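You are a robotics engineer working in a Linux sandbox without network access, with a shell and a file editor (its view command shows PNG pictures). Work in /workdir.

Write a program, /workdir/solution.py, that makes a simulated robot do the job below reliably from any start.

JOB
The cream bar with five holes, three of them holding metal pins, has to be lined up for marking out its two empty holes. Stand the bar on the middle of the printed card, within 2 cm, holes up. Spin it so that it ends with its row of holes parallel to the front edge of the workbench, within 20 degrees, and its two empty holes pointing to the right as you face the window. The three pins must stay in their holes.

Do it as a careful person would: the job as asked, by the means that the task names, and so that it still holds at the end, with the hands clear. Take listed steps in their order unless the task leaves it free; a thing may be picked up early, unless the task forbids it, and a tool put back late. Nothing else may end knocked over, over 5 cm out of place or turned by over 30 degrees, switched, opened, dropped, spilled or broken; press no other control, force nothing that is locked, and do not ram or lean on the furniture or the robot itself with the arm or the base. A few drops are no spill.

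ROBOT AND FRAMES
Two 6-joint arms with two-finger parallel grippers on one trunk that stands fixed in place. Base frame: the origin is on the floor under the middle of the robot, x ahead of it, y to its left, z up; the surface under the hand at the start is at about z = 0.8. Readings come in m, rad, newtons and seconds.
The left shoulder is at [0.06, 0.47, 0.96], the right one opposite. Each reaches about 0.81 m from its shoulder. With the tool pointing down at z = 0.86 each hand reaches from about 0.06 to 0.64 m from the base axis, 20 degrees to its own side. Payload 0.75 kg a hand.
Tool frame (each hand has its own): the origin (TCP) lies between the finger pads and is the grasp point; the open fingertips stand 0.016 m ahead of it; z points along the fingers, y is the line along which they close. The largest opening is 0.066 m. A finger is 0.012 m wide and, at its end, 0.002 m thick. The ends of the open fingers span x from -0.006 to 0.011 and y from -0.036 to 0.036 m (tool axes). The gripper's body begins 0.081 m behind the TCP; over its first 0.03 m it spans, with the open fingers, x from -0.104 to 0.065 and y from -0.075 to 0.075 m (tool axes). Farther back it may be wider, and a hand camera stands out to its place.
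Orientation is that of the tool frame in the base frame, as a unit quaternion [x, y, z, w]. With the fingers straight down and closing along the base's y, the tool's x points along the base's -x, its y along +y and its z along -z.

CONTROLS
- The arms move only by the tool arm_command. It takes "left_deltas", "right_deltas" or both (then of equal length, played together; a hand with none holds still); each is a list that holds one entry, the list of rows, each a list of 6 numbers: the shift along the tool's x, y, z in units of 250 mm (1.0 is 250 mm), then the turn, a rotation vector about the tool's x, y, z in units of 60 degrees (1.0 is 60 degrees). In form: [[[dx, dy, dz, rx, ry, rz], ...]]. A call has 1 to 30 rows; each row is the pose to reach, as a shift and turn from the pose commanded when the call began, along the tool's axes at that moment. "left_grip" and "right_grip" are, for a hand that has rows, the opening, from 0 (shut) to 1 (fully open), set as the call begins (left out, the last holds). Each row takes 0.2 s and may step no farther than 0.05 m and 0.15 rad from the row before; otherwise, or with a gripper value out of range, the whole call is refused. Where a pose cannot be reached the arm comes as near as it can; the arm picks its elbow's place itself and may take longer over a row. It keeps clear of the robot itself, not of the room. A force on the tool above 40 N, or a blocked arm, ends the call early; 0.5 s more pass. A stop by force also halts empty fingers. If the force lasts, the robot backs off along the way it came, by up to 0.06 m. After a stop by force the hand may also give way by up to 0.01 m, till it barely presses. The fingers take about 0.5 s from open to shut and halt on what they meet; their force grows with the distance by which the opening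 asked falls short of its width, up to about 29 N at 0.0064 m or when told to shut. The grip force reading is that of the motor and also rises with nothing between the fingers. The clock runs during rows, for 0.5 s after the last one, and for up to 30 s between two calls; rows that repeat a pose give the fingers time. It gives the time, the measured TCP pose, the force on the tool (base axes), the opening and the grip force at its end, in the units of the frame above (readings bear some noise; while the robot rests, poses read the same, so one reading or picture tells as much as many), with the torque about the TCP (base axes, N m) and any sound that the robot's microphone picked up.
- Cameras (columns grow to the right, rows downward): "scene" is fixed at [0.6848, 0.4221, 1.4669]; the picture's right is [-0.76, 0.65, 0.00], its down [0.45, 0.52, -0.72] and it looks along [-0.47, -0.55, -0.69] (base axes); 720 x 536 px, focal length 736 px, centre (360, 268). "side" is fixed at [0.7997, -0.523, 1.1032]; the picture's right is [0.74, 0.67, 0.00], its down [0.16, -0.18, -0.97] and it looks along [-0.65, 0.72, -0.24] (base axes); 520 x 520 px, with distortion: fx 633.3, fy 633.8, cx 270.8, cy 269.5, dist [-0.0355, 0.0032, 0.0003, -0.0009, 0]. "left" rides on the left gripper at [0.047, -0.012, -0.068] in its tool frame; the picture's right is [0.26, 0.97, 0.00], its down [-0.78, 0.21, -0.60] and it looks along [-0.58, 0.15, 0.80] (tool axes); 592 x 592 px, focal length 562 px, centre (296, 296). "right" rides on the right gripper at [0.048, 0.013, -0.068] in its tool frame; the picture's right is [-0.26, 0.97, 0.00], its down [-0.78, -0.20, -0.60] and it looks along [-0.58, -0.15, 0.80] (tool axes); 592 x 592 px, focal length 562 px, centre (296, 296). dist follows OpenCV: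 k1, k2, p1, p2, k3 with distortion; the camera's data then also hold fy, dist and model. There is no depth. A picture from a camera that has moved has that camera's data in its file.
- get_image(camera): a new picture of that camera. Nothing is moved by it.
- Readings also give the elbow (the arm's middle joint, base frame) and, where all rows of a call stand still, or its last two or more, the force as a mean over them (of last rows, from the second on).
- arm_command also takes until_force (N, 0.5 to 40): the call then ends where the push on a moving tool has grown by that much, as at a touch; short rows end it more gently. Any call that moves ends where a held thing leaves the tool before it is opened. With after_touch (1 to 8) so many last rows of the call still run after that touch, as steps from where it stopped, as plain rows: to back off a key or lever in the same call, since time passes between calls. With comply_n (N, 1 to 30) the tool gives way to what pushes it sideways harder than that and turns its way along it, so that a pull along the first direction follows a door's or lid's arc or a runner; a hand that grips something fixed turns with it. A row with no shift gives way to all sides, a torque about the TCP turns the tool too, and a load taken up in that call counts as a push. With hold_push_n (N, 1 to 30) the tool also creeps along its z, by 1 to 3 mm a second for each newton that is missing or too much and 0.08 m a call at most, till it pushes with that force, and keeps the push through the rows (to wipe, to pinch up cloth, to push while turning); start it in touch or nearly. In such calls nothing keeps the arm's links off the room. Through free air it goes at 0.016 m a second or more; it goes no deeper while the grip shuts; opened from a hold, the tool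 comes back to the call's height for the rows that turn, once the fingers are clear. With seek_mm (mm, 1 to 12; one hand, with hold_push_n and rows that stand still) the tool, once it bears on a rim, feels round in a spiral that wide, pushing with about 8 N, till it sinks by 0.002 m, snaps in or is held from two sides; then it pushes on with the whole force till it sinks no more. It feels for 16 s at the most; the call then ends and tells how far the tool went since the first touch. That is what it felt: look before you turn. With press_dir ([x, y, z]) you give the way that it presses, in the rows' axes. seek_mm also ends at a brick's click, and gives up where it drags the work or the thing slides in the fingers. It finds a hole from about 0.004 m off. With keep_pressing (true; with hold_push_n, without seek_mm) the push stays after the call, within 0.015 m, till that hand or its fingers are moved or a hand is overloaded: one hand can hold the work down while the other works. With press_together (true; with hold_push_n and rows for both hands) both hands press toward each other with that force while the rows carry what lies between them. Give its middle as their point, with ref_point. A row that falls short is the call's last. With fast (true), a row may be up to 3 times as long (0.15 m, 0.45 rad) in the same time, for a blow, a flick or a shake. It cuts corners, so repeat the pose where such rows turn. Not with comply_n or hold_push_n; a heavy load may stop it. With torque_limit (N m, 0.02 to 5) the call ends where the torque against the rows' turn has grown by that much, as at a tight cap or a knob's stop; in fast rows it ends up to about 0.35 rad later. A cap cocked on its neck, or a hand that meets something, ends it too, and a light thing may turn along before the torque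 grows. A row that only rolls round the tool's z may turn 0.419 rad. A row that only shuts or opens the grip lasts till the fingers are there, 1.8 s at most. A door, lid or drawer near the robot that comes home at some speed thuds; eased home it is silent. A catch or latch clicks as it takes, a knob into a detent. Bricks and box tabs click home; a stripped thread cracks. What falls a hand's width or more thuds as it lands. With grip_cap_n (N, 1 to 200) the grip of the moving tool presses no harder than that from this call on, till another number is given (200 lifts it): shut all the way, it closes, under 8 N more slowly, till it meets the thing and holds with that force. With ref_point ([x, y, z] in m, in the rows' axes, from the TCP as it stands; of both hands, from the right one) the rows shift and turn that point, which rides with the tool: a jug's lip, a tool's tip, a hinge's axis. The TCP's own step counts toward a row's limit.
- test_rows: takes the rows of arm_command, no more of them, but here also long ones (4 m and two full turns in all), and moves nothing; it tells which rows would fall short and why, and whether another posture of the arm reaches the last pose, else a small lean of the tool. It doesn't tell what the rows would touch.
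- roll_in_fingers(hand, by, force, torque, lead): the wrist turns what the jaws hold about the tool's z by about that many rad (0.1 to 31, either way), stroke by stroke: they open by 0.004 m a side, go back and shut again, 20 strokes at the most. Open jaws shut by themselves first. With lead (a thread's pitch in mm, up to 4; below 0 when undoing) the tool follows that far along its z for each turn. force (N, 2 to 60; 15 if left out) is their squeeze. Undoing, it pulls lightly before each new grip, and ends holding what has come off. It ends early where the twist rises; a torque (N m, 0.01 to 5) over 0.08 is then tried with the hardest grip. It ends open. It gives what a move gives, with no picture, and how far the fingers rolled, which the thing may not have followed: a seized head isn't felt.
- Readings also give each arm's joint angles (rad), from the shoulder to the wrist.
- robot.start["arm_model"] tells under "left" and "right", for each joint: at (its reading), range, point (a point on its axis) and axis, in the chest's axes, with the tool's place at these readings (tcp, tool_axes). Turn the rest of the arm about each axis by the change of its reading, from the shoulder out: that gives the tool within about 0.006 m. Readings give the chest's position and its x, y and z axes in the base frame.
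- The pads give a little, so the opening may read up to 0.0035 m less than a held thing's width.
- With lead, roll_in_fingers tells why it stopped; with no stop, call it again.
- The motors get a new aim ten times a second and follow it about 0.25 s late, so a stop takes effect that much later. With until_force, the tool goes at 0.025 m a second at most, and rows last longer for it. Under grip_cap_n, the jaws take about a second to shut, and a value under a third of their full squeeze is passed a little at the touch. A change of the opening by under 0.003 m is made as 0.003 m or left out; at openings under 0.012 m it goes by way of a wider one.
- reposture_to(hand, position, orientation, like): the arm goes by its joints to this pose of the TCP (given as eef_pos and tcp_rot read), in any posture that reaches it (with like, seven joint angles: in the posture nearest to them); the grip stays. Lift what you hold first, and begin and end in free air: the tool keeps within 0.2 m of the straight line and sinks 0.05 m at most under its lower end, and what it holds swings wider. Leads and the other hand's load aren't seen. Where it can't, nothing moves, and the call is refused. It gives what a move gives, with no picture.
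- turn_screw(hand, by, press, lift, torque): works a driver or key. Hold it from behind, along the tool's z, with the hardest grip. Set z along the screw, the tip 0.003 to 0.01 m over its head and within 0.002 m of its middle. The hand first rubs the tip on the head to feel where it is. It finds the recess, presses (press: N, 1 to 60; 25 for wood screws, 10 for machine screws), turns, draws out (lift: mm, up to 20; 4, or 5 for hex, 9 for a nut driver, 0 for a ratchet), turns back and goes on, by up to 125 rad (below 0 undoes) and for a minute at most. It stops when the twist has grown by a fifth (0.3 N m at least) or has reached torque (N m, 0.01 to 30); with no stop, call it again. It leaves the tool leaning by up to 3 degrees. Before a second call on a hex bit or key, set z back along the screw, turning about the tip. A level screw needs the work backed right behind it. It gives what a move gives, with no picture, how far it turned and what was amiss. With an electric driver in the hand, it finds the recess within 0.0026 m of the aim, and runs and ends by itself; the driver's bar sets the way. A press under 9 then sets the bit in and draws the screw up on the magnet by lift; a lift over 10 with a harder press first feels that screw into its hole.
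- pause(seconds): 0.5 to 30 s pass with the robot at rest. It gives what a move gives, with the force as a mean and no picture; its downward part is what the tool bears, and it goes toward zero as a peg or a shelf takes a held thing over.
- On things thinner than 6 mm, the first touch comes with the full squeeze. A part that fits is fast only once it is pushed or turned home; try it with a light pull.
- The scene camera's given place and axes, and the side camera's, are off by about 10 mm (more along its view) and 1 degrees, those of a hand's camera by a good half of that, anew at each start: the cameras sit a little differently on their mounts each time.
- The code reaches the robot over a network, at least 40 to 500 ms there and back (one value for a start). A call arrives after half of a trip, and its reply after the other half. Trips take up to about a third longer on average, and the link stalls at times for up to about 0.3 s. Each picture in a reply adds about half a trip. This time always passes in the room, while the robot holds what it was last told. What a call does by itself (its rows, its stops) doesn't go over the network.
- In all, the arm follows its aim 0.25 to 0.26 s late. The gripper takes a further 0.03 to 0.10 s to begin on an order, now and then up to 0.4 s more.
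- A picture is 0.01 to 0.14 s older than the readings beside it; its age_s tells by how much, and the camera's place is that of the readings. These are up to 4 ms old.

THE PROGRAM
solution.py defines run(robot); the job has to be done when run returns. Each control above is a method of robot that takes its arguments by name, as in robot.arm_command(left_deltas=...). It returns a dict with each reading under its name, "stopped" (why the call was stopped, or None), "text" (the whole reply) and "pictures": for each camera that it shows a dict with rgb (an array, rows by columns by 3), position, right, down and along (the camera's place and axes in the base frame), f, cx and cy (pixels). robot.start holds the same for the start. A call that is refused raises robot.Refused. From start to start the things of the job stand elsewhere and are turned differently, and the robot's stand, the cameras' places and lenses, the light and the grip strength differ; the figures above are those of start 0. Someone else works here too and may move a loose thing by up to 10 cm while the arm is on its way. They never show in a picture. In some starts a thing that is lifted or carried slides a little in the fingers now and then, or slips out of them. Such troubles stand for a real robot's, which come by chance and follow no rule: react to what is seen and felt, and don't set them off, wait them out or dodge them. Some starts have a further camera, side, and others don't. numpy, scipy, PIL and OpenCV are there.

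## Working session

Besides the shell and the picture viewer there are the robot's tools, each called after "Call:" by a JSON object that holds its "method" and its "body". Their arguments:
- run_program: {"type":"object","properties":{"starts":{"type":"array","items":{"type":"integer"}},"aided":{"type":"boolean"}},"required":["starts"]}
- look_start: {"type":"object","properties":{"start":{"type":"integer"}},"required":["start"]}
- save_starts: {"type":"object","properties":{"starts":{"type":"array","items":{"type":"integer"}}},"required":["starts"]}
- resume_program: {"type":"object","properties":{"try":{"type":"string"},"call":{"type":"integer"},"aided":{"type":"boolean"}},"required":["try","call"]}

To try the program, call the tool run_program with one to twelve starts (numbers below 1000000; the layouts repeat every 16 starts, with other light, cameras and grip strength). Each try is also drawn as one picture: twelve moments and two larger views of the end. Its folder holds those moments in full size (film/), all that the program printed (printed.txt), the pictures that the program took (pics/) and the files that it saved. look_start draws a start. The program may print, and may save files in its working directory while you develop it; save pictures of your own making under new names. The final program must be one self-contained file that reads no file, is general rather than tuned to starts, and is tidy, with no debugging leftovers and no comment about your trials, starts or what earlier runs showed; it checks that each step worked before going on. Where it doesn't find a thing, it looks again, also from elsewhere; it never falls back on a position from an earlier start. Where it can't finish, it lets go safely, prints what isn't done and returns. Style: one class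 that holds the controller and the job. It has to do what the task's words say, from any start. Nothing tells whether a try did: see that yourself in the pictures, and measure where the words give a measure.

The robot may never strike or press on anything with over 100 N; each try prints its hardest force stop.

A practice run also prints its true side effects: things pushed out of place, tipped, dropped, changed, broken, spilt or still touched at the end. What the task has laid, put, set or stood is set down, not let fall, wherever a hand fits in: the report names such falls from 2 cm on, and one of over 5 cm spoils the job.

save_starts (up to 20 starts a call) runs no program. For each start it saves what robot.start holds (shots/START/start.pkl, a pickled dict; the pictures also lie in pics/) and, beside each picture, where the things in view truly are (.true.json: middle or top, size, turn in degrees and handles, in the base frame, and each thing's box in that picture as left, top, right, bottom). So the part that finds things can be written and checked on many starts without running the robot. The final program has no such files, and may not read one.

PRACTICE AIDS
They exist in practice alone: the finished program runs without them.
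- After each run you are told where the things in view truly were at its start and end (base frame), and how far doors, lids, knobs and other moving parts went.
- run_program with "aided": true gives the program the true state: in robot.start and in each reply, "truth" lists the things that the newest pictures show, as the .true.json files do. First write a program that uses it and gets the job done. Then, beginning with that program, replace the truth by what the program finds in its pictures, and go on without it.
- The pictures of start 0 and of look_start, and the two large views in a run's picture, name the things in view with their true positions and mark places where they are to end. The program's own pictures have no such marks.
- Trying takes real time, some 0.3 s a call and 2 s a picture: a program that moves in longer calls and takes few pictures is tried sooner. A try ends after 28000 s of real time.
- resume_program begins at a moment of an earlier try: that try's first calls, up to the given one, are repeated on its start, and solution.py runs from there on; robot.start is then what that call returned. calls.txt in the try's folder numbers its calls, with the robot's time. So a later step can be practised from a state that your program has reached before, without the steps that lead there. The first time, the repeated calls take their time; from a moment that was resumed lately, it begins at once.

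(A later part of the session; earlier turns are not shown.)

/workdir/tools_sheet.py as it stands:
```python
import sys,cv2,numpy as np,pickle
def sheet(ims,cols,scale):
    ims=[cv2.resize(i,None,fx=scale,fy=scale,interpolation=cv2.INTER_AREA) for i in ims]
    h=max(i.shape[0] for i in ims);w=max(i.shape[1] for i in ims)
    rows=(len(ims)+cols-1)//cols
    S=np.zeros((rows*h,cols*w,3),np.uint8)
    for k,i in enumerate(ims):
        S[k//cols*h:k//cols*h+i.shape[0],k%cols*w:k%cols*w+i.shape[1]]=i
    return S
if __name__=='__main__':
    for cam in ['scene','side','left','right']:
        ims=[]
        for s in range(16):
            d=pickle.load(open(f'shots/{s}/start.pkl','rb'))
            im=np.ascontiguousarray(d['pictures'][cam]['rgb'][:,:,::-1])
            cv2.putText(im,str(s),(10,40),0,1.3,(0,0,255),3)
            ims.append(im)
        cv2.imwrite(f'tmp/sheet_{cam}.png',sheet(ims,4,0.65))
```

View /workdir/tmp/sheet_scene.png

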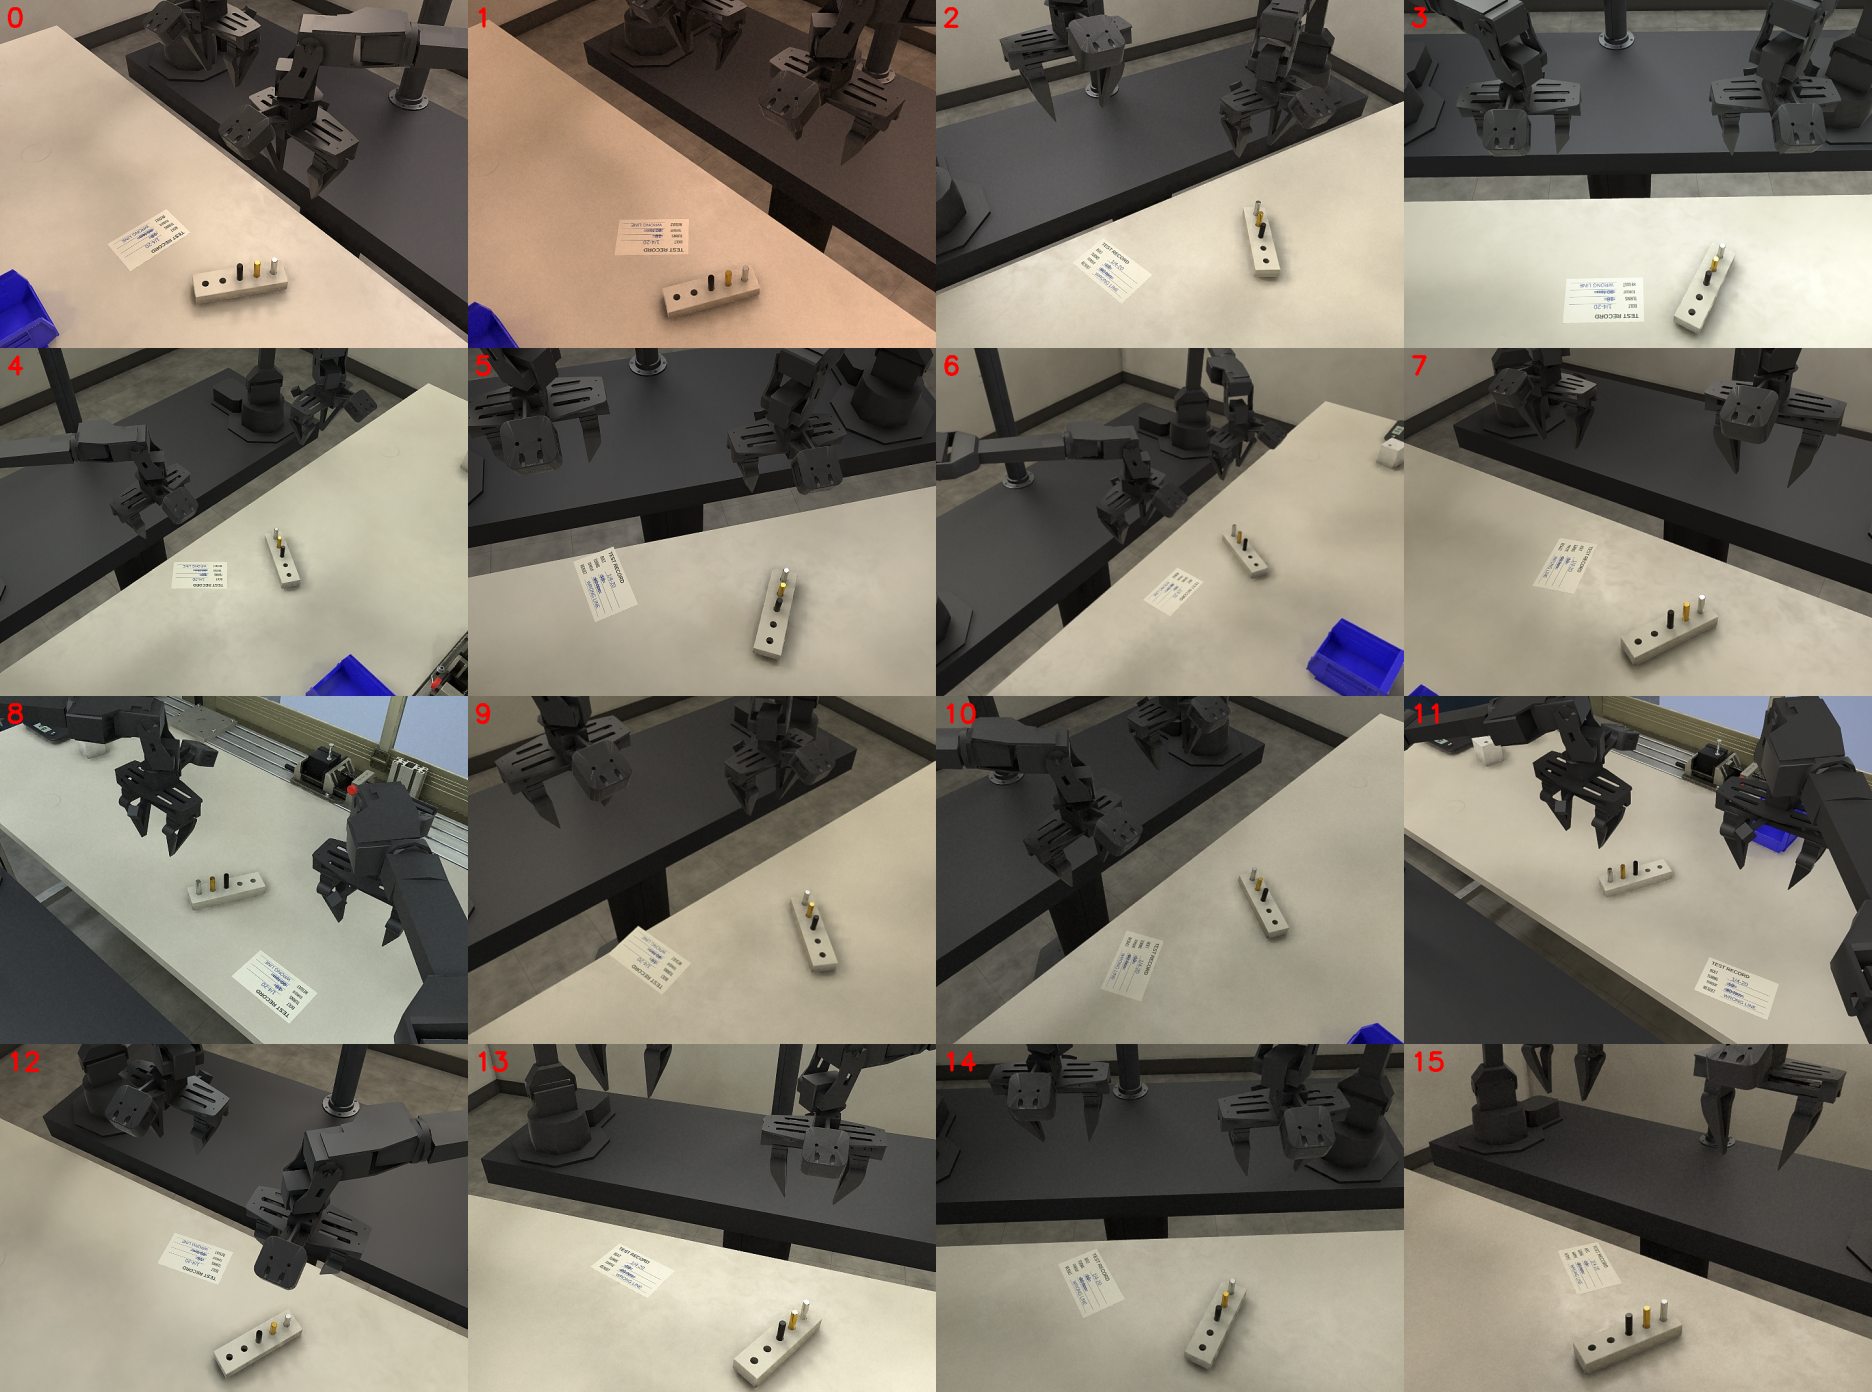

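View /workdir/tmp/sheet_side.png

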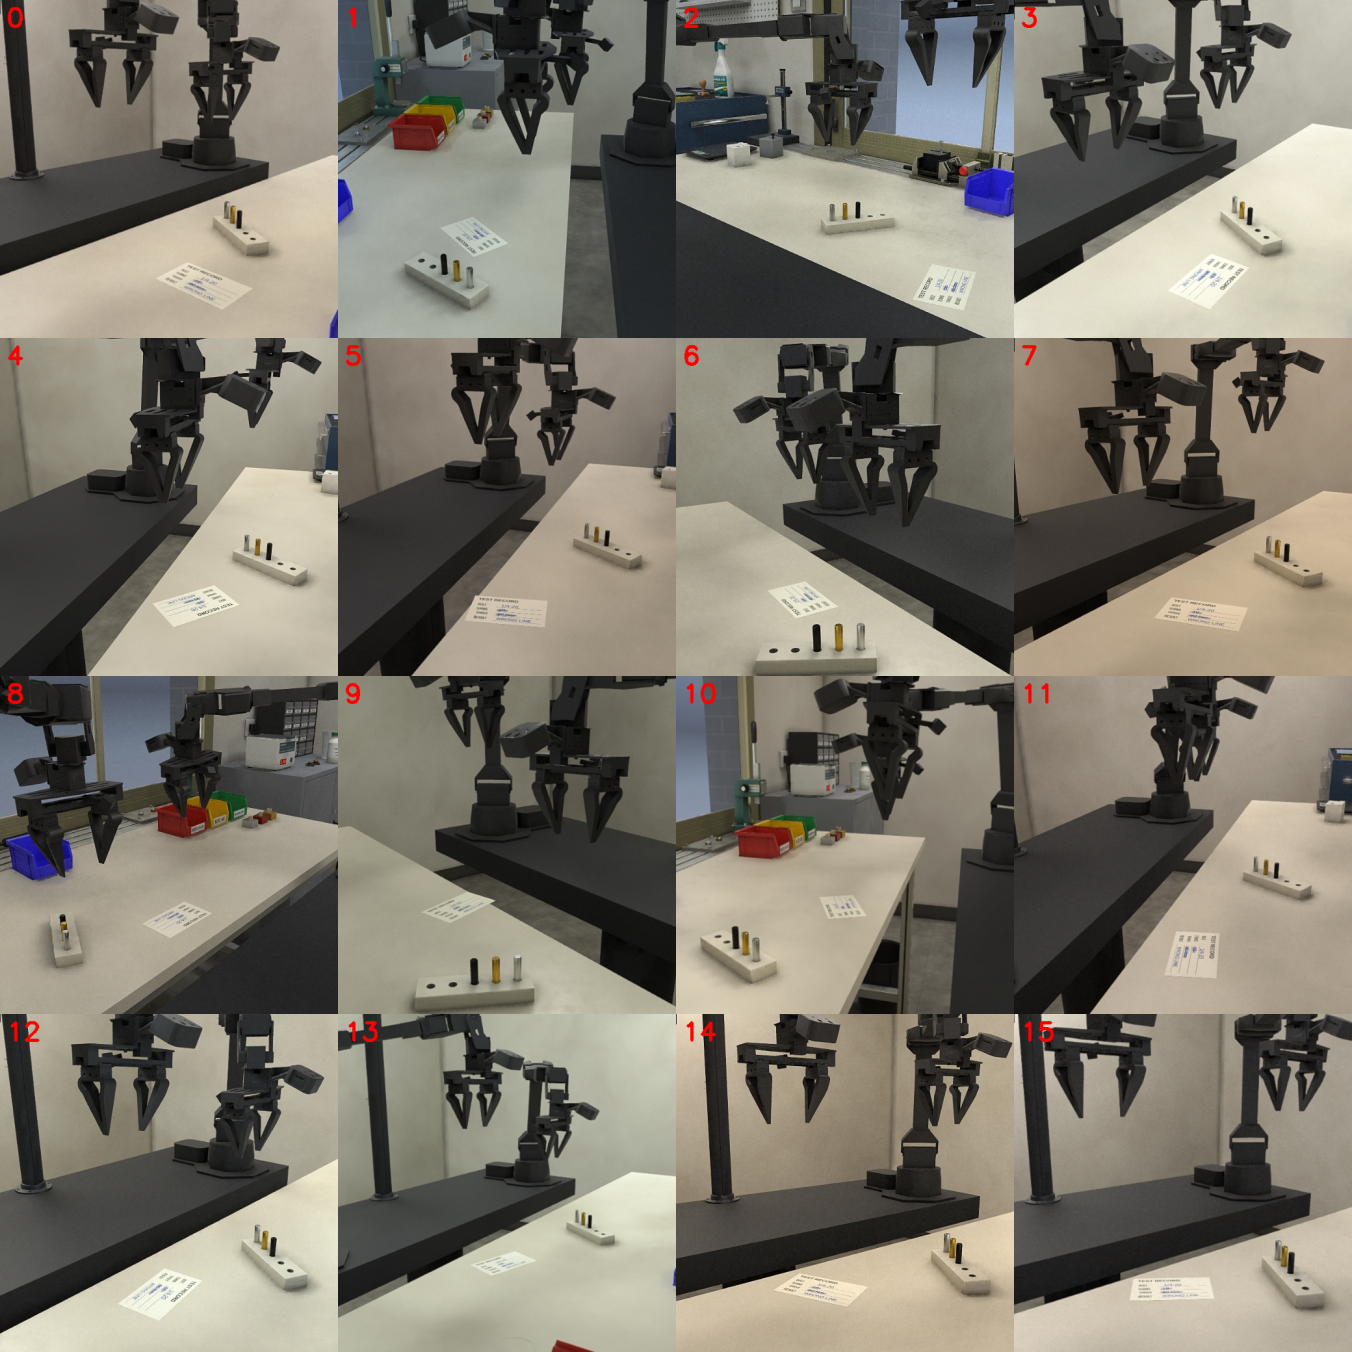

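View /workdir/tmp/sheet_left.png

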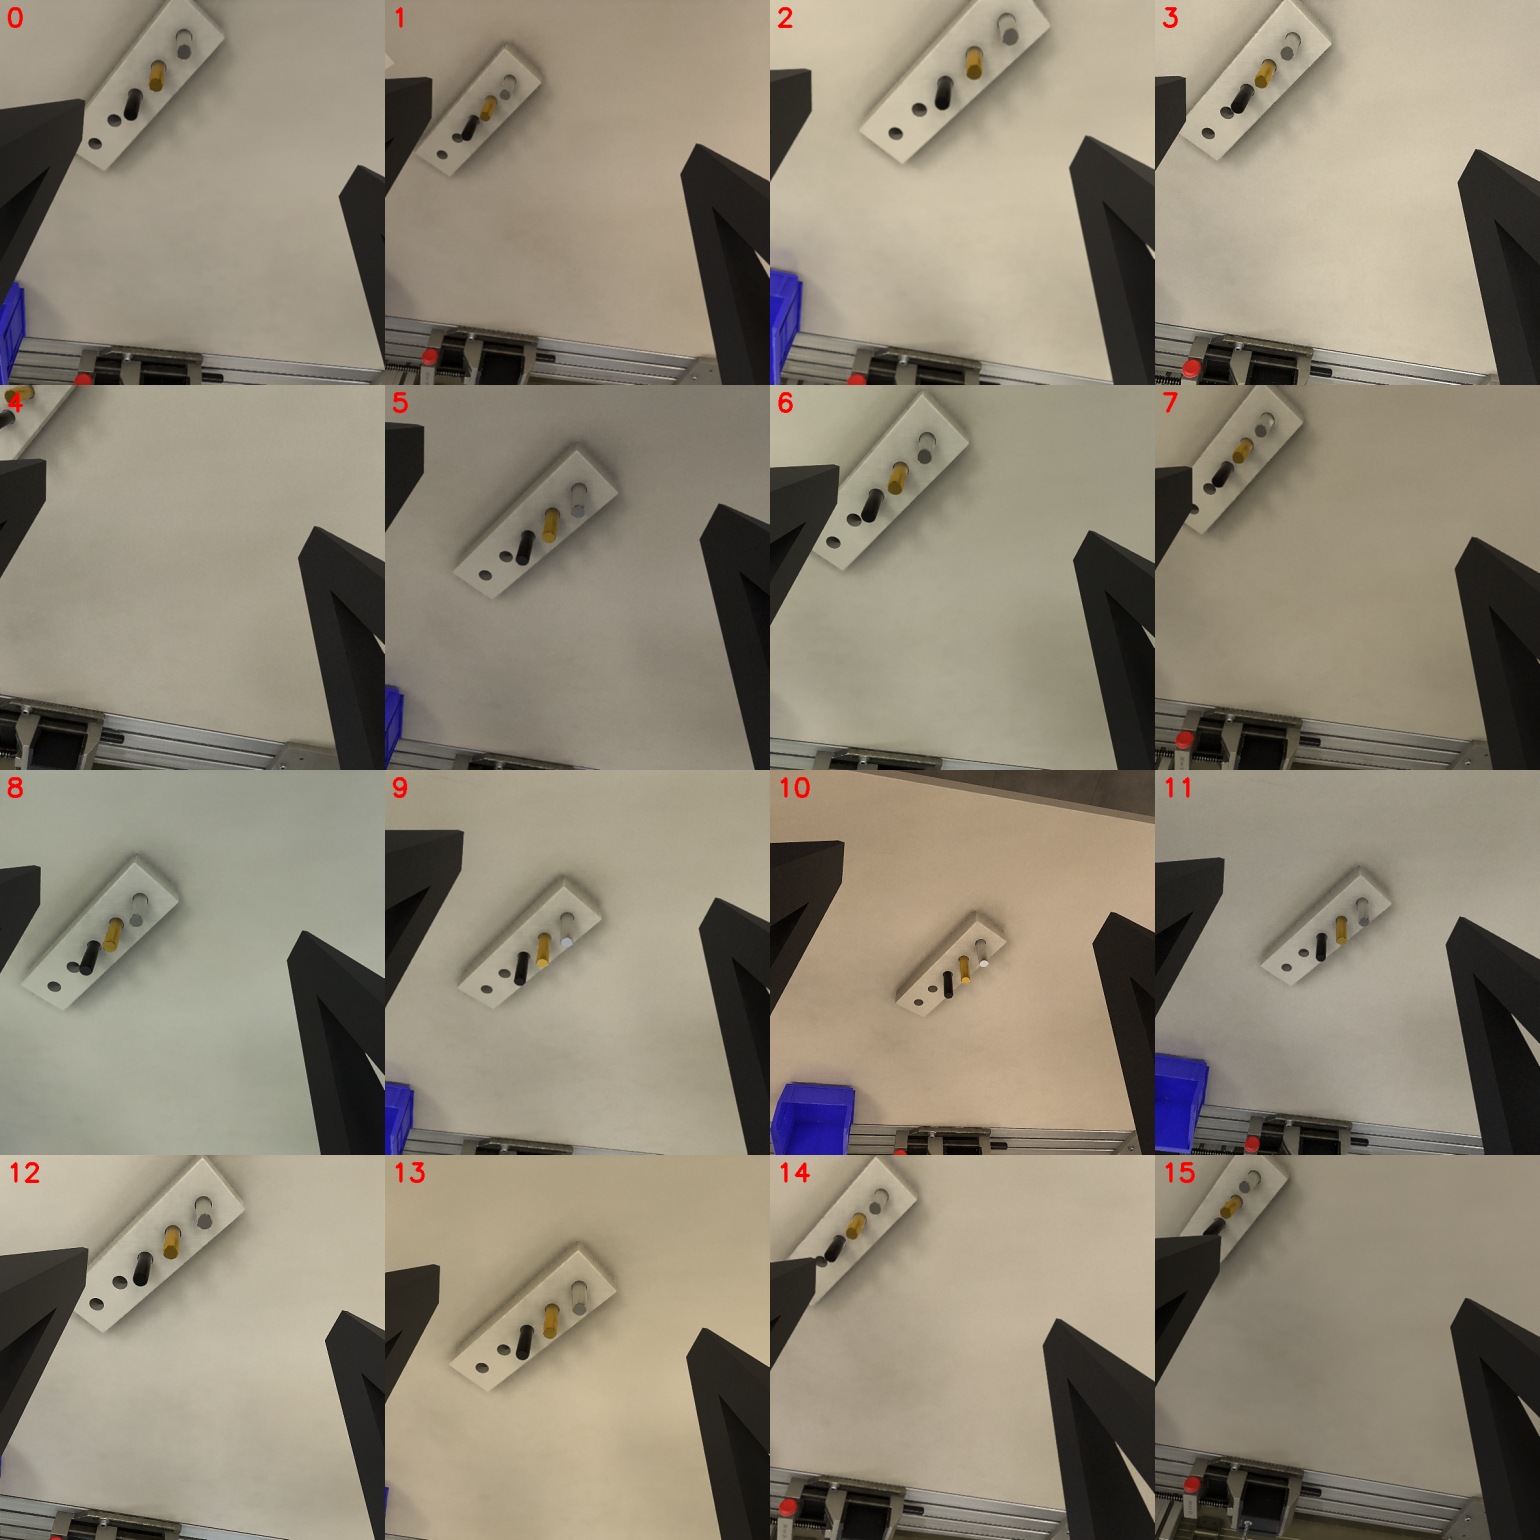

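View /workdir/tmp/sheet_right.png

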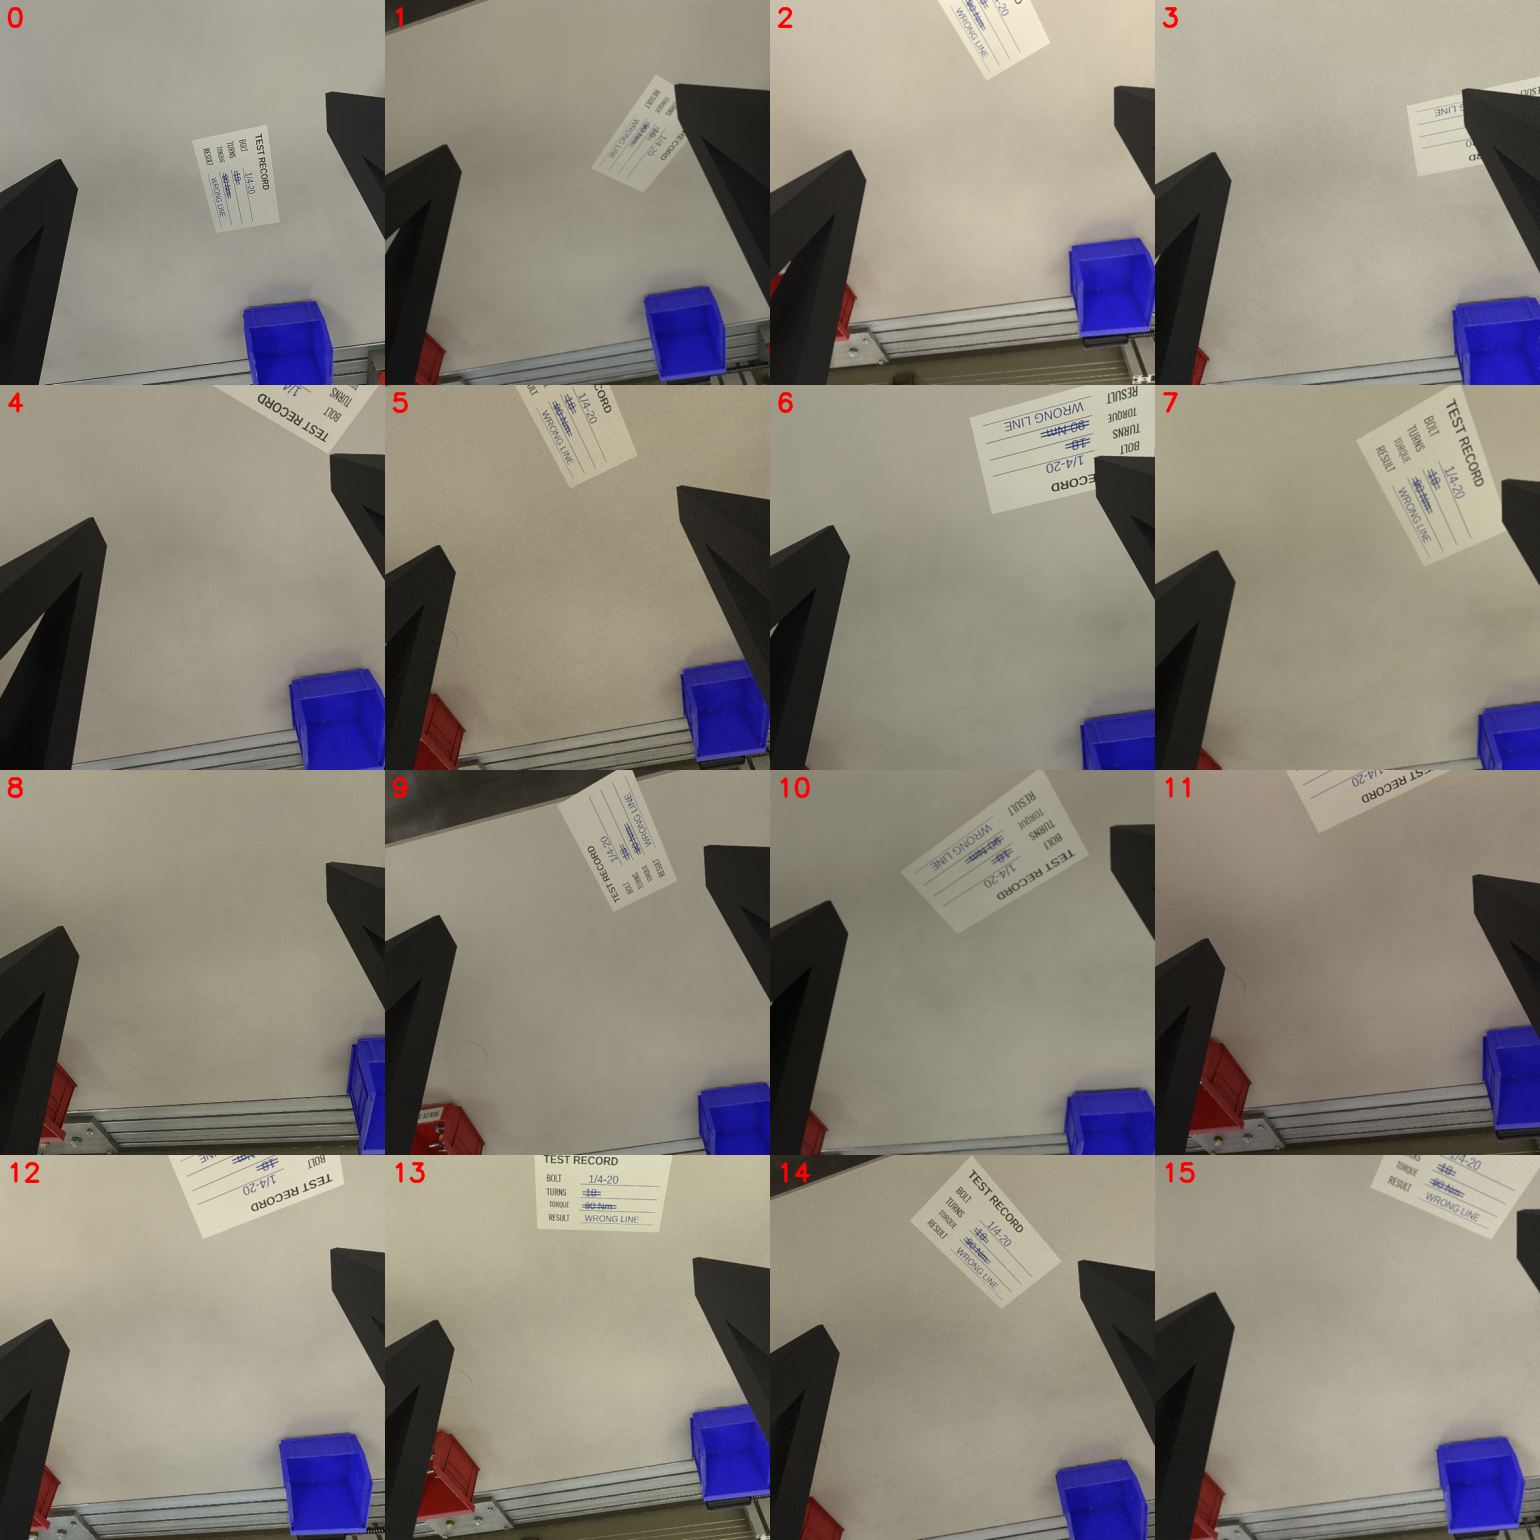

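```bash
cd /workdir; python -c "
import json,pickle,numpy as np
for s in range(16):
    t=json.load(open(f'shots/{s}/pics/000_scene.true.json'))['things']
    d=pickle.load(open(f'shots/{s}/start.pkl','rb'))
    print(s,[(x['name'][:5],x['centre'],x['yaw'],x['size']) for x in t if 'dowel' not in x['name']],[x['centre'][:2] for x in t if 'dowel' in x['name']])
    print('     ',d['left_eef_pos'],d['right_eef_pos'],d['chest position'],d['pictures']['scene']['position'],d['pictures']['scene']['f'],d['pictures']['left']['f'],d['pictures']['right']['f'])
"
```

```text
0 [('pin r', [0.4, 0.1, 0.811], -30.0, [0.15, 0.044, 0.022]), ('test ', [0.457, -0.08, 0.8], 0.0, [0.127, 0.076, 0.0])] [[0.352, 0.128], [0.376, 0.114], [0.4, 0.1]]
      [0.3282, 0.1332, 1.0288] [0.2776, -0.0844, 1.0675] [0.0, -0.0001, 0.9599] [0.6848 0.4221 1.4669] 736.3 562.1 562.1
1 [('pin r', [0.45, 0.1, 0.811], -30.0, [0.15, 0.044, 0.022]), ('test ', [0.439, -0.053, 0.8], -46.0, [0.127, 0.076, 0.0])] [[0.402, 0.128], [0.426, 0.114], [0.45, 0.1]]
      [0.3143, 0.163, 1.0861] [0.271, -0.1034, 1.0788] [0.0, 0.0002, 0.96] [0.7168 0.3491 1.4885] 736.3 562.1 562.1
2 [('pin r', [0.4, 0.05, 0.811], -30.0, [0.15, 0.044, 0.022]), ('test ', [0.311, -0.215, 0.8], 19.0, [0.127, 0.076, 0.0])] [[0.352, 0.078], [0.376, 0.064], [0.4, 0.05]]
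      [0.3495, 0.0566, 1.0061] [0.277, -0.2211, 1.1299] [-0.0, -0.0, 0.9598] [ 0.761  -0.3527  1.4237] 658.9 562.1 562.1
3 [('pin r', [0.45, 0.15, 0.811], -30.0, [0.15, 0.044, 0.022]), ('test ', [0.465, -0.015, 0.8], -90.0, [0.127, 0.076, 0.0])] [[0.402, 0.178], [0.426, 0.164], [0.45, 0.15]]
      [0.3628, 0.2081, 1.0462] [0.3373, -0.1072, 1.0269] [0.0002, 0.0001, 0.9599] [0.8036 0.0393 1.5115] 721.3 562.1 562.1
4 [('pin r', [0.45, 0.15, 0.811], -30.0, [0.15, 0.044, 0.022]), ('test ', [0.348, -0.019, 0.8], -133.0, [0.127, 0.076, 0.0])] [[0.402, 0.178], [0.426, 0.164], [0.45, 0.15]]
      [0.3917, 0.2786, 1.0806] [0.3391, -0.1009, 1.028] [0.0001, -0.0001, 0.9599] [ 0.8738 -0.3844  1.7402] 736.3 562.1 562.1
5 [('pin r', [0.45, 0.1, 0.811], -30.0, [0.15, 0.044, 0.022]), ('test ', [0.325, -0.171, 0.8], 12.0, [0.127, 0.076, 0.0])] [[0.402, 0.128], [0.426, 0.114], [0.45, 0.1]]
      [0.3341, 0.1173, 1.0067] [0.3057, -0.1792, 1.0944] [0.0, -0.0001, 0.9601] [ 0.7294 -0.0972  1.5485] 712.0 562.1 562.1
6 [('pin r', [0.45, 0.15, 0.811], -30.0, [0.15, 0.044, 0.022]), ('test ', [0.382, -0.044, 0.8], -90.0, [0.127, 0.076, 0.0])] [[0.402, 0.178], [0.426, 0.164], [0.45, 0.15]]
      [0.3723, 0.1902, 1.0065] [0.3361, -0.1118, 1.0057] [0.0001, -0.0001, 0.9601] [ 0.8196 -0.6199  1.6027] 736.3 562.1 562.1
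7 [('pin r', [0.45, 0.15, 0.811], -30.0, [0.15, 0.044, 0.022]), ('test ', [0.405, -0.083, 0.8], 16.0, [0.127, 0.076, 0.0])] [[0.402, 0.178], [0.426, 0.164], [0.45, 0.15]]
      [0.3557, 0.2209, 1.0754] [0.3232, -0.1436, 1.0067] [-0.0001, -0.0002, 0.9601] [0.8486 0.3306 1.3966] 736.3 562.1 562.1
8 [('pin r', [0.45, 0.1, 0.811], -30.0, [0.15, 0.044, 0.022]), ('test ', [0.352, -0.1, 0.8], 89.0, [0.127, 0.076, 0.0]), ('parts', [0.782, -0.061, 0.838], -92.0, [0.105, 0.139, 0.076])] [[0.402, 0.128], [0.426, 0.114], [0.45, 0.1]]
      [0.3292, 0.1306, 1.0063] [0.3948, -0.2003, 1.007] [0.0, -0.0, 0.9599] [-0.0263 -0.3407  1.5048] 736.3 562.1 562.1
9 [('pin r', [0.5, 0.1, 0.811], -30.0, [0.15, 0.044, 0.022]), ('test ', [0.364, -0.162, 0.8], -165.0, [0.127, 0.076, 0.0])] [[0.452, 0.128], [0.476, 0.114], [0.5, 0.1]]
      [0.3367, 0.1105, 1.0063] [0.299, -0.1906, 1.1108] [-0.0, 0.0002, 0.9601] [ 0.7588 -0.3291  1.4858] 691.8 562.1 562.1
10 [('pin r', [0.5, 0.15, 0.811], -30.0, [0.15, 0.044, 0.022]), ('test ', [0.411, -0.124, 0.8], -63.0, [0.127, 0.076, 0.0])] [[0.452, 0.178], [0.476, 0.164], [0.5, 0.15]]
      [0.2684, 0.1114, 1.072] [0.325, -0.1393, 1.007] [0.0, 0.0001, 0.96] [ 0.7161 -0.3532  1.4993] 638.8 562.1 562.1
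11 [('pin r', [0.45, 0.05, 0.811], -30.0, [0.15, 0.044, 0.022]), ('test ', [0.35, -0.245, 0.8], -79.0, [0.127, 0.076, 0.0])] [[0.402, 0.078], [0.426, 0.064], [0.45, 0.05]]
      [0.2889, 0.0284, 1.0531] [0.3392, -0.2447, 1.0885] [0.0, -0.0, 0.96] [-0.1038 -0.3777  1.4952] 715.3 562.1 562.1
12 [('pin r', [0.4, 0.1, 0.811], -30.0, [0.15, 0.044, 0.022]), ('test ', [0.308, -0.087, 0.8], -82.0, [0.127, 0.076, 0.0])] [[0.352, 0.128], [0.376, 0.114], [0.4, 0.1]]
      [0.3319, 0.1236, 1.0068] [0.2668, -0.1136, 1.073] [0.0, -0.0, 0.9601] [0.6539 0.2005 1.5216] 672.6 562.1 562.1
13 [('pin r', [0.45, 0.1, 0.811], -30.0, [0.15, 0.044, 0.022]), ('test ', [0.363, -0.168, 0.8], 73.0, [0.127, 0.076, 0.0])] [[0.402, 0.128], [0.426, 0.114], [0.45, 0.1]]
      [0.339, 0.102, 1.0065] [0.3027, -0.1839, 1.1095] [-0.0001, 0.0, 0.96] [0.8998 0.1086 1.371 ] 710.3 562.1 562.1
14 [('pin r', [0.45, 0.15, 0.811], -30.0, [0.15, 0.044, 0.022]), ('test ', [0.353, -0.063, 0.8], 26.0, [0.127, 0.076, 0.0])] [[0.402, 0.178], [0.426, 0.164], [0.45, 0.15]]
      [0.3579, 0.2177, 1.063] [0.2809, -0.0721, 1.0683] [-0.0002, 0.0001, 0.96] [0.8211 0.0493 1.4666] 696.8 562.1 562.1
15 [('pin r', [0.45, 0.15, 0.811], -30.0, [0.15, 0.044, 0.022]), ('test ', [0.337, -0.003, 0.8], 53.0, [0.127, 0.076, 0.0])] [[0.402, 0.178], [0.426, 0.164], [0.45, 0.15]]
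      [0.3568, 0.2621, 1.0868] [0.2772, -0.084, 1.0856] [0.0001, 0.0002, 0.9601] [0.8382 0.4051 1.3141] 736.3 562.1 562.1
```

```bash
cd /workdir; cat > tmp/a.py <<'E'
import json,pickle,numpy as np,cv2,sys
sys.path.insert(0,'.')
from tools_sheet import sheet
from scipy.spatial.transform import Rotation as Rot
np.set_printoptions(precision=4,suppress=True)
def proj(p,P):
    R=np.array([p['right'],p['down'],p['along']]);q=(P-p['position'])@R.T
    return np.stack([q[...,0]/q[...,2]*p['f']+p['cx'],q[...,1]/q[...,2]*p['f']+p['cy']],-1)
ims=[]
for s in range(16):
    d=pickle.load(open(f'shots/{s}/start.pkl','rb'))
    for h in ['left','right']:
        p=d['pictures'][h];R=Rot.from_quat(d[h+'_tcp_rot']).as_matrix()
        if s<4: print(s,h,R.T@(p['position']-d[h+'_eef_pos']),R.T@p['along'],R.T@p['right'])
    p=d['pictures']['scene']
    ys=np.arange(0.5,-0.5,-0.002);xs=np.arange(0.8,0.1,-0.002)
    P=np.stack(list(np.meshgrid(xs,ys,indexing='ij'))+[np.full((len(xs),len(ys)),0.8)],-1)
    uv=(proj(p,P)-0.5).astype('f4')
    im=cv2.remap(np.ascontiguousarray(p['rgb'][:,:,::-1]),uv[...,0],uv[...,1],1)
    t=json.load(open(f'shots/{s}/pics/000_scene.true.json'))['things']
    for x in t[:2]:
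        a=np.radians(x['yaw']);c,sn=np.cos(a),np.sin(a)
        q=np.array([[1,1],[1,-1],[-1,-1],[-1,1]])*np.array(x['size'][:2])/2@np.array([[c,sn],[-sn,c]])+x['centre'][:2]
        cv2.polylines(im,[np.round(np.c_[(0.5-q[:,1])/0.002,(0.8-q[:,0])/0.002]).astype('i4')],True,(0,0,255),1)
    cv2.line(im,(0,275),(500,275),(0,255,0),1)
    ims.append(im)
cv2.imwrite('tmp/a.png',sheet(ims,4,0.9))
E
python tmp/a.py
```

```text
0 left [ 0.0466 -0.0116 -0.0669] [-0.5764  0.1519  0.803 ] [0.2557 0.9667 0.0007]
0 right [ 0.0477  0.0129 -0.0675] [-0.5757 -0.1546  0.803 ] [-0.2557  0.9667  0.0028]
1 left [ 0.047  -0.0131 -0.0673] [-0.5768  0.153   0.8023] [ 0.2563  0.9666 -0.0002]
1 right [ 0.0471  0.0127 -0.0676] [-0.5765 -0.1528  0.8028] [-0.2554  0.9668  0.0005]
2 left [ 0.0478 -0.0114 -0.0671] [-0.5772  0.1535  0.8022] [0.2572 0.9663 0.0002]
2 right [ 0.0477  0.013  -0.0673] [-0.5784 -0.15    0.8019] [-0.2544  0.9671 -0.0027]
3 left [ 0.0466 -0.0134 -0.0672] [-0.5763  0.154   0.8025] [ 0.2562  0.9666 -0.0016]
3 right [ 0.0472  0.0127 -0.0677] [-0.5761 -0.1515  0.8032] [-0.2555  0.9669 -0.0009]
```

View /workdir/tmp/a.png

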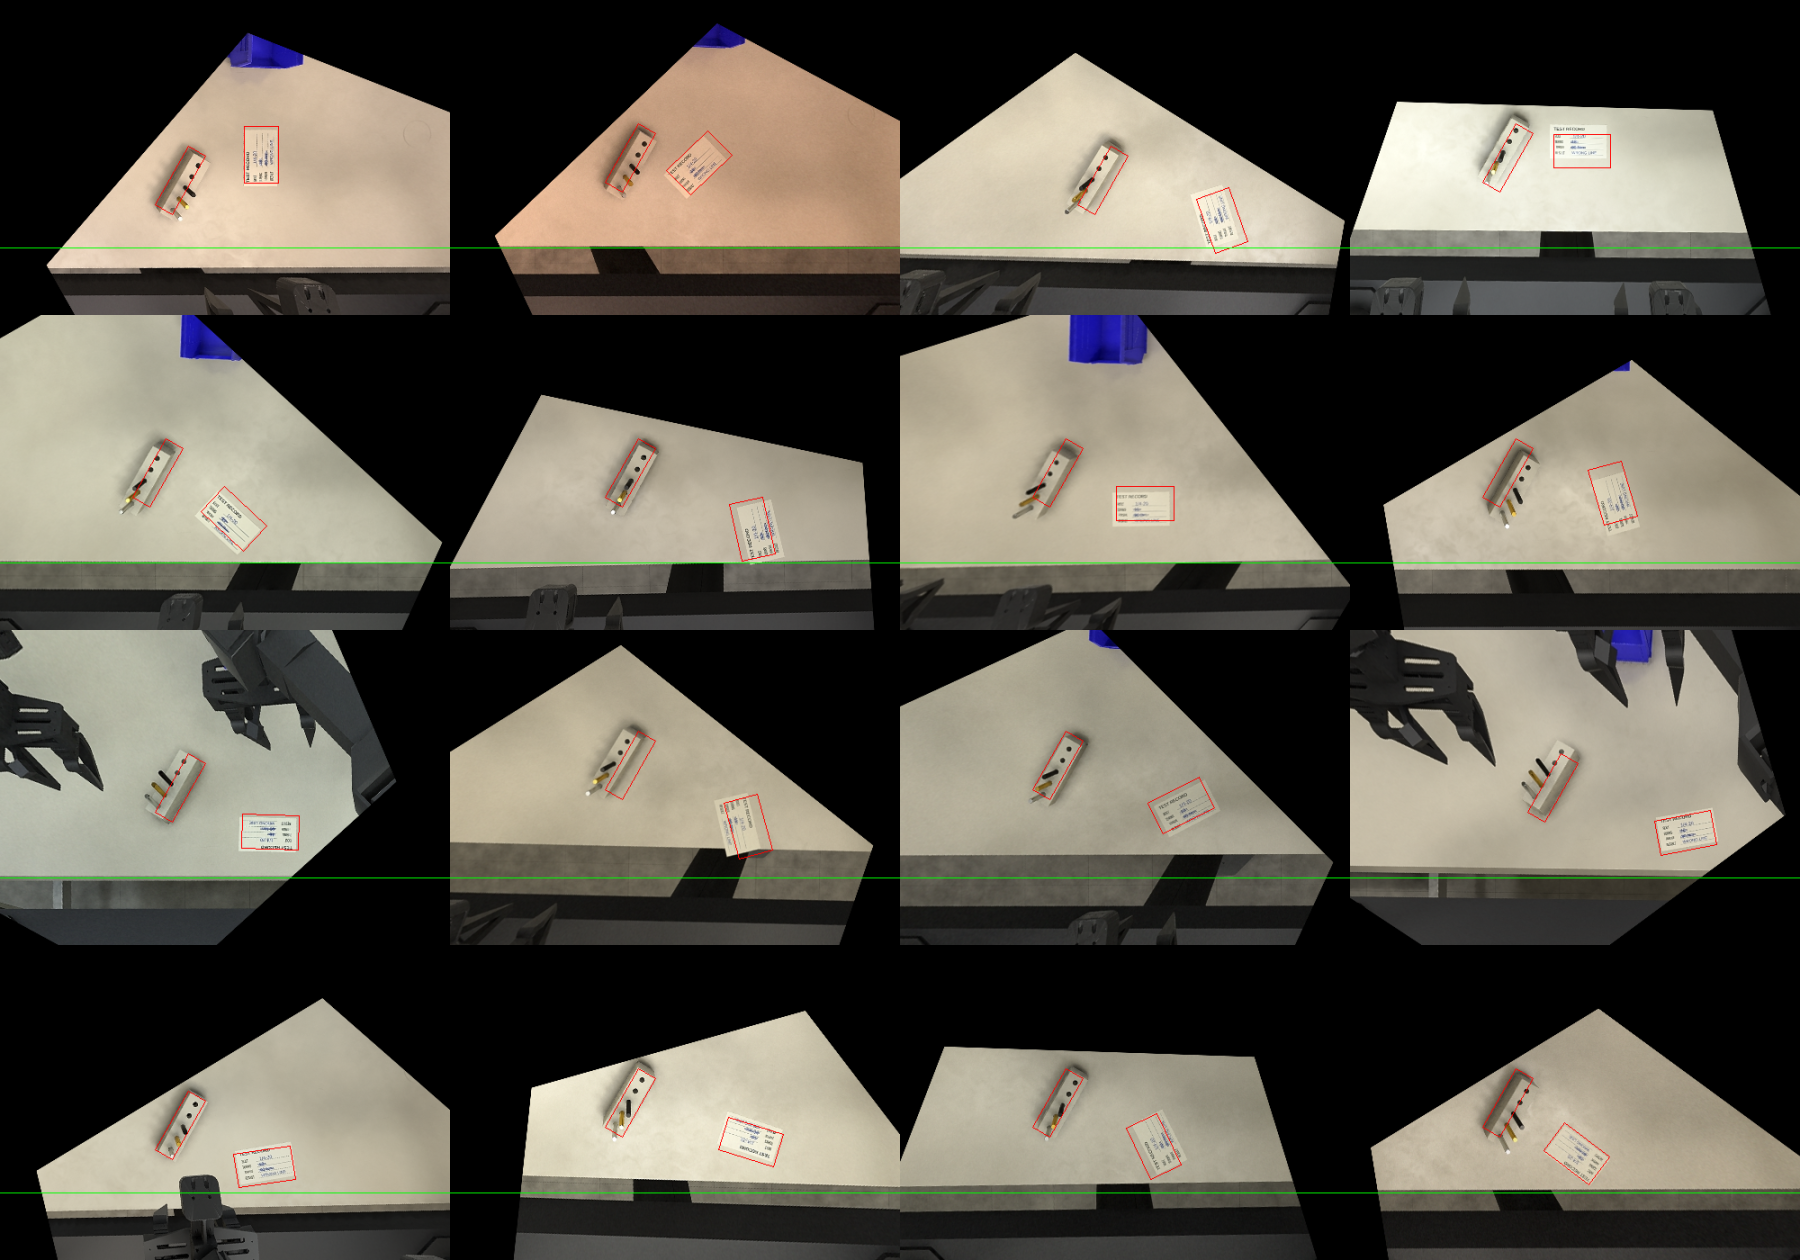

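```bash
cd /workdir; cat > solution.py <<'E'
import numpy as np, pickle
from scipy.spatial.transform import Rotation as Rot
np.set_printoptions(precision=4,suppress=True)
def down(yaw,tilt=0):
    return Rot.from_euler('z',yaw)*Rot.from_euler('y',-tilt)*Rot.from_quat([0,1,0,0])
class J:
    def __init__(s,r):
        s.r=r;s.last=r.start;s.log=[]
        s.cmd={h:(np.array(r.start[h+'_eef_pos']),down(0)) for h in('left','right')}
    def meas(s,h): return np.array(s.last[h+'_eef_pos']),Rot.from_quat(s.last[h+'_tcp_rot'])
    def move(s,h,p,R,step=0.03,grip=None,hold=0,**kw):
        p0,R0=s.cmd[h];d=R0.inv().apply(np.array(p)-p0);w=(R0.inv()*R).as_rotvec()
        n=int(max(1,np.ceil(np.linalg.norm(d)/step),np.ceil(np.linalg.norm(w)/0.12)))
        rows=[list(map(float,np.r_[d/0.25,w/np.radians(60)]*min(1,(k+1)/n))) for k in range(n+hold)]
        a={h+'_deltas':[rows]}
        if grip is not None:a[h+'_grip']=grip
        s.last=s.r.arm_command(**a,**kw);s.cmd[h]=(np.array(p),R)
        pm,Rm=s.meas(h)
        print(h,'t',s.last['time'],'to',np.array(p),'err',(pm-p)*1000,np.degrees((Rm*R.inv()).as_rotvec()),'F',s.last[h+'_wrist_force'],'gap',s.last[h+'_finger_gap'],s.last[h+'_finger_force'],s.last['stopped'],list(s.last['pictures']))
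    def pic(s,c):
        r=s.r.get_image(camera=c);s.log.append((c,r))
        print(c,[ (t['name'],t['centre'],t['yaw'],t['tilt']) for t in r.get('truth',[]) if 'dowel' not in t['name']]);return r
def run(robot):
    j=J(robot)
    T={t['name']:t for t in robot.start['truth']}
    b=np.array(T['pin rack']['centre']);yaw=np.radians(T['pin rack']['yaw']);c=np.array(T['test card']['centre'])
    u=np.array([np.cos(yaw),np.sin(yaw),0]);g=b-0.008*u
    j.move('right',[0.25,-0.35,1.05],down(0))
    print(j.last['text'])
    j.move('left',[g[0]-0.04*u[0],g[1]-0.04*u[1],0.98],down(yaw));r=j.pic('left');print(r['text'],r.keys())
    j.move('left',[g[0],g[1],0.92],down(yaw));j.pic('left')
    j.move('left',[g[0],g[1],0.88],down(yaw));j.pic('left')
    j.move('left',[g[0],g[1],0.86],down(yaw));j.pic('left');j.pic('scene')
    j.move('left',[g[0],g[1],0.83],down(yaw),step=0.01);j.pic('left')
    j.move('left',[g[0],g[1],0.83],down(yaw),grip=0);j.pic('left')
    j.move('left',[g[0],g[1],0.86],down(yaw),step=0.01);j.pic('left')
    j.move('left',[0.34,0.04,0.86],down(-np.pi/2),step=0.02);j.pic('left');j.pic('scene')
    j.move('left',[0.34,0.04,0.81],down(-np.pi/2),step=0.01,until_force=6);j.pic('left')
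    print(j.last['text'])
    j.move('left',*j.cmd['left'],grip=1);j.pic('left')
    j.move('left',[0.34,0.04,0.95],down(-np.pi/2),step=0.02);j.pic('left')
    j.move('left',[0.25,0.35,1.05],down(0));j.pic('scene')
    print(robot.test_rows(right_deltas=[[[-1.6,1.6,0.8,0,0,0]]])['text'])
    pickle.dump(j.log,open('log.pkl','wb'))
E
```

```text
(no output)
```

Call:
{"method": "run_program", "body": {"starts": [0], "aided": true}}

```text
start 0: the program crashed; ended at 6 s after 5 calls; force stops 0; side effects: none; picture: runs/003_start0/film.png
truly, at the start (base frame, m): pin rack middle [0.4, 0.1, 0.811], turned -30.0 degrees; test card middle [0.457, -0.08, 0.8], turned 0.0 degrees; dowel pin middle [0.352, 0.128, 0.831], turned -30.0 degrees; dowel pin middle [0.376, 0.114, 0.831], turned -30.0 degrees; dowel pin middle [0.4, 0.1, 0.831], turned -30.0 degrees
truly, at the end (base frame, m): pin rack middle [0.4, 0.1, 0.811], turned -30.0 degrees; test card middle [0.457, -0.08, 0.8], turned 0.0 degrees; dowel pin middle [0.4, 0.1, 0.831], turned -30.0 degrees; dowel pin middle [0.376, 0.114, 0.831], turned -30.0 degrees; dowel pin middle [0.352, 0.128, 0.831], turned -30.0 degrees; parts bin middle [0.732, -0.061, 0.838], turned -92.0 degrees
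truly, parts that move: vise release button slides from 0 (shut) to 6 (open) mm: -0 at the start, -0 to -0 on the way, -0 at the end
right t 2.5 to [ 0.25 -0.35  1.05] err [-0.6  3.6  2.1] [-0.1146  0.573   0.    ] F [7.9, 5.6, 6.2] gap 0.0661 0.0 None []
time: 2.5
left_eef_pos: [0.328, 0.134, 1.029]
left_tcp_rot: [0.001, 1.0, 0.007, -0.004]
left_wrist_force: [-3.8, 5.4, -5.1]
left_wrist_torque: [-0.33, -0.14, -0.01]
left_finger_gap: 0.0661
left_finger_force: 0.1
left_joint angles: [0.899, 0.255, 0.0, 1.339, -0.002, 1.566, 0.895]
left_elbow: [0.1429, 0.3662, 1.2349]
right_eef_pos: [0.2494, -0.3464, 1.0521]
right_tcp_rot: [0.0, 1.0, -0.001, -0.005]
right_wrist_force: [7.9, 5.6, 6.2]
right_wrist_torque: [-0.07, 0.32, -0.02]
right_finger_gap: 0.0661
right_finger_force: 0.0
right_joint angles: [0.574, -0.433, 0.0, 2.023, 0.005, 1.564, 0.572]
right_elbow: [0.0001, -0.509, 1.2571]
right joints allow a turn about the tool's z of: [2.443, -3.491]
chest position: [0.0, -0.0001, 0.9599]
chest axes: [[1.0, 0.0, 0.0], [0.0, 1.0, 0.0], [0.0, 0.0, 1.0]]
left t 4.2 to [0.3584 0.124  0.98  ] err [-2.5308 -0.1     3.6   ] [ 0.421   0.2431 -0.0178] F [-6.4, 6.4, 0.9] gap 0.0661 0.0 None []
left [('pin rack', [0.4, 0.1, 0.811], -30.0, 0), ('test card', [0.457, -0.08, 0.8], 0.0, 0), ('parts bin', [0.732, -0.061, 0.838], -92.0, 0)]
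taken dict_keys(['stopped', 'text', 'taken', 'truth', 'pictures'])
left t 5.6 to [0.3931 0.104  0.92  ] err [-4.8718  2.6     2.3   ] [ 0.5908  0.4346 -0.1285] F [-12.2, 13.2, -2.1] gap 0.0661 0.1 None []
Traceback (most recent call last):
  File "solution.py", line 31, in run
    j.move('left',[g[0],g[1],0.92],down(yaw));j.pic('left')
                                              ~~~~~^^^^^^^^
  File "solution.py", line 22, in pic
    print(c,[ (t['name'],t['centre'],t['yaw'],t['tilt']) for t in r.get('truth',[]) if 'dowel' not in t['name']]);return r
                                     ~^^^^^^^
KeyError: 'yaw'
```

```bash
cd /workdir; sed -i "s/(t\['name'\],t\['centre'\],t\['yaw'\],t\['tilt'\])/(t['name'],t.get('centre'),t.get('yaw'),t.get('tilt'))/" solution.py; ls runs/003_start0 runs/003_start0/*; cat runs/003_start0/calls.txt | cut -c1-200
```

```text
runs/003_start0/calls.txt
runs/003_start0/film.png
runs/003_start0/printed.txt
runs/003_start0/solution.py

runs/003_start0:
calls.txt
film
film.png
pics
printed.txt
solution.py

runs/003_start0/film:
00_0s.png
01_0s.png
02_0s.png
03_6s.png
04_6s.png
05_6s.png
06_6s.png
07_6s.png
08_6s.png
09_6s.png
10_6s.png
11_6s.png

runs/003_start0/pics:
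000_left.json
000_left.png
000_right.json
000_right.png
000_scene.json
000_scene.png
000_side.json
000_side.png
003_left.json
003_left.png
006_left.json
006_left.png
1 2.5 s arm_command
2 4.2 s arm_command
3 4.3 s get_image
4 5.6 s arm_command
5 5.7 s get_image
```

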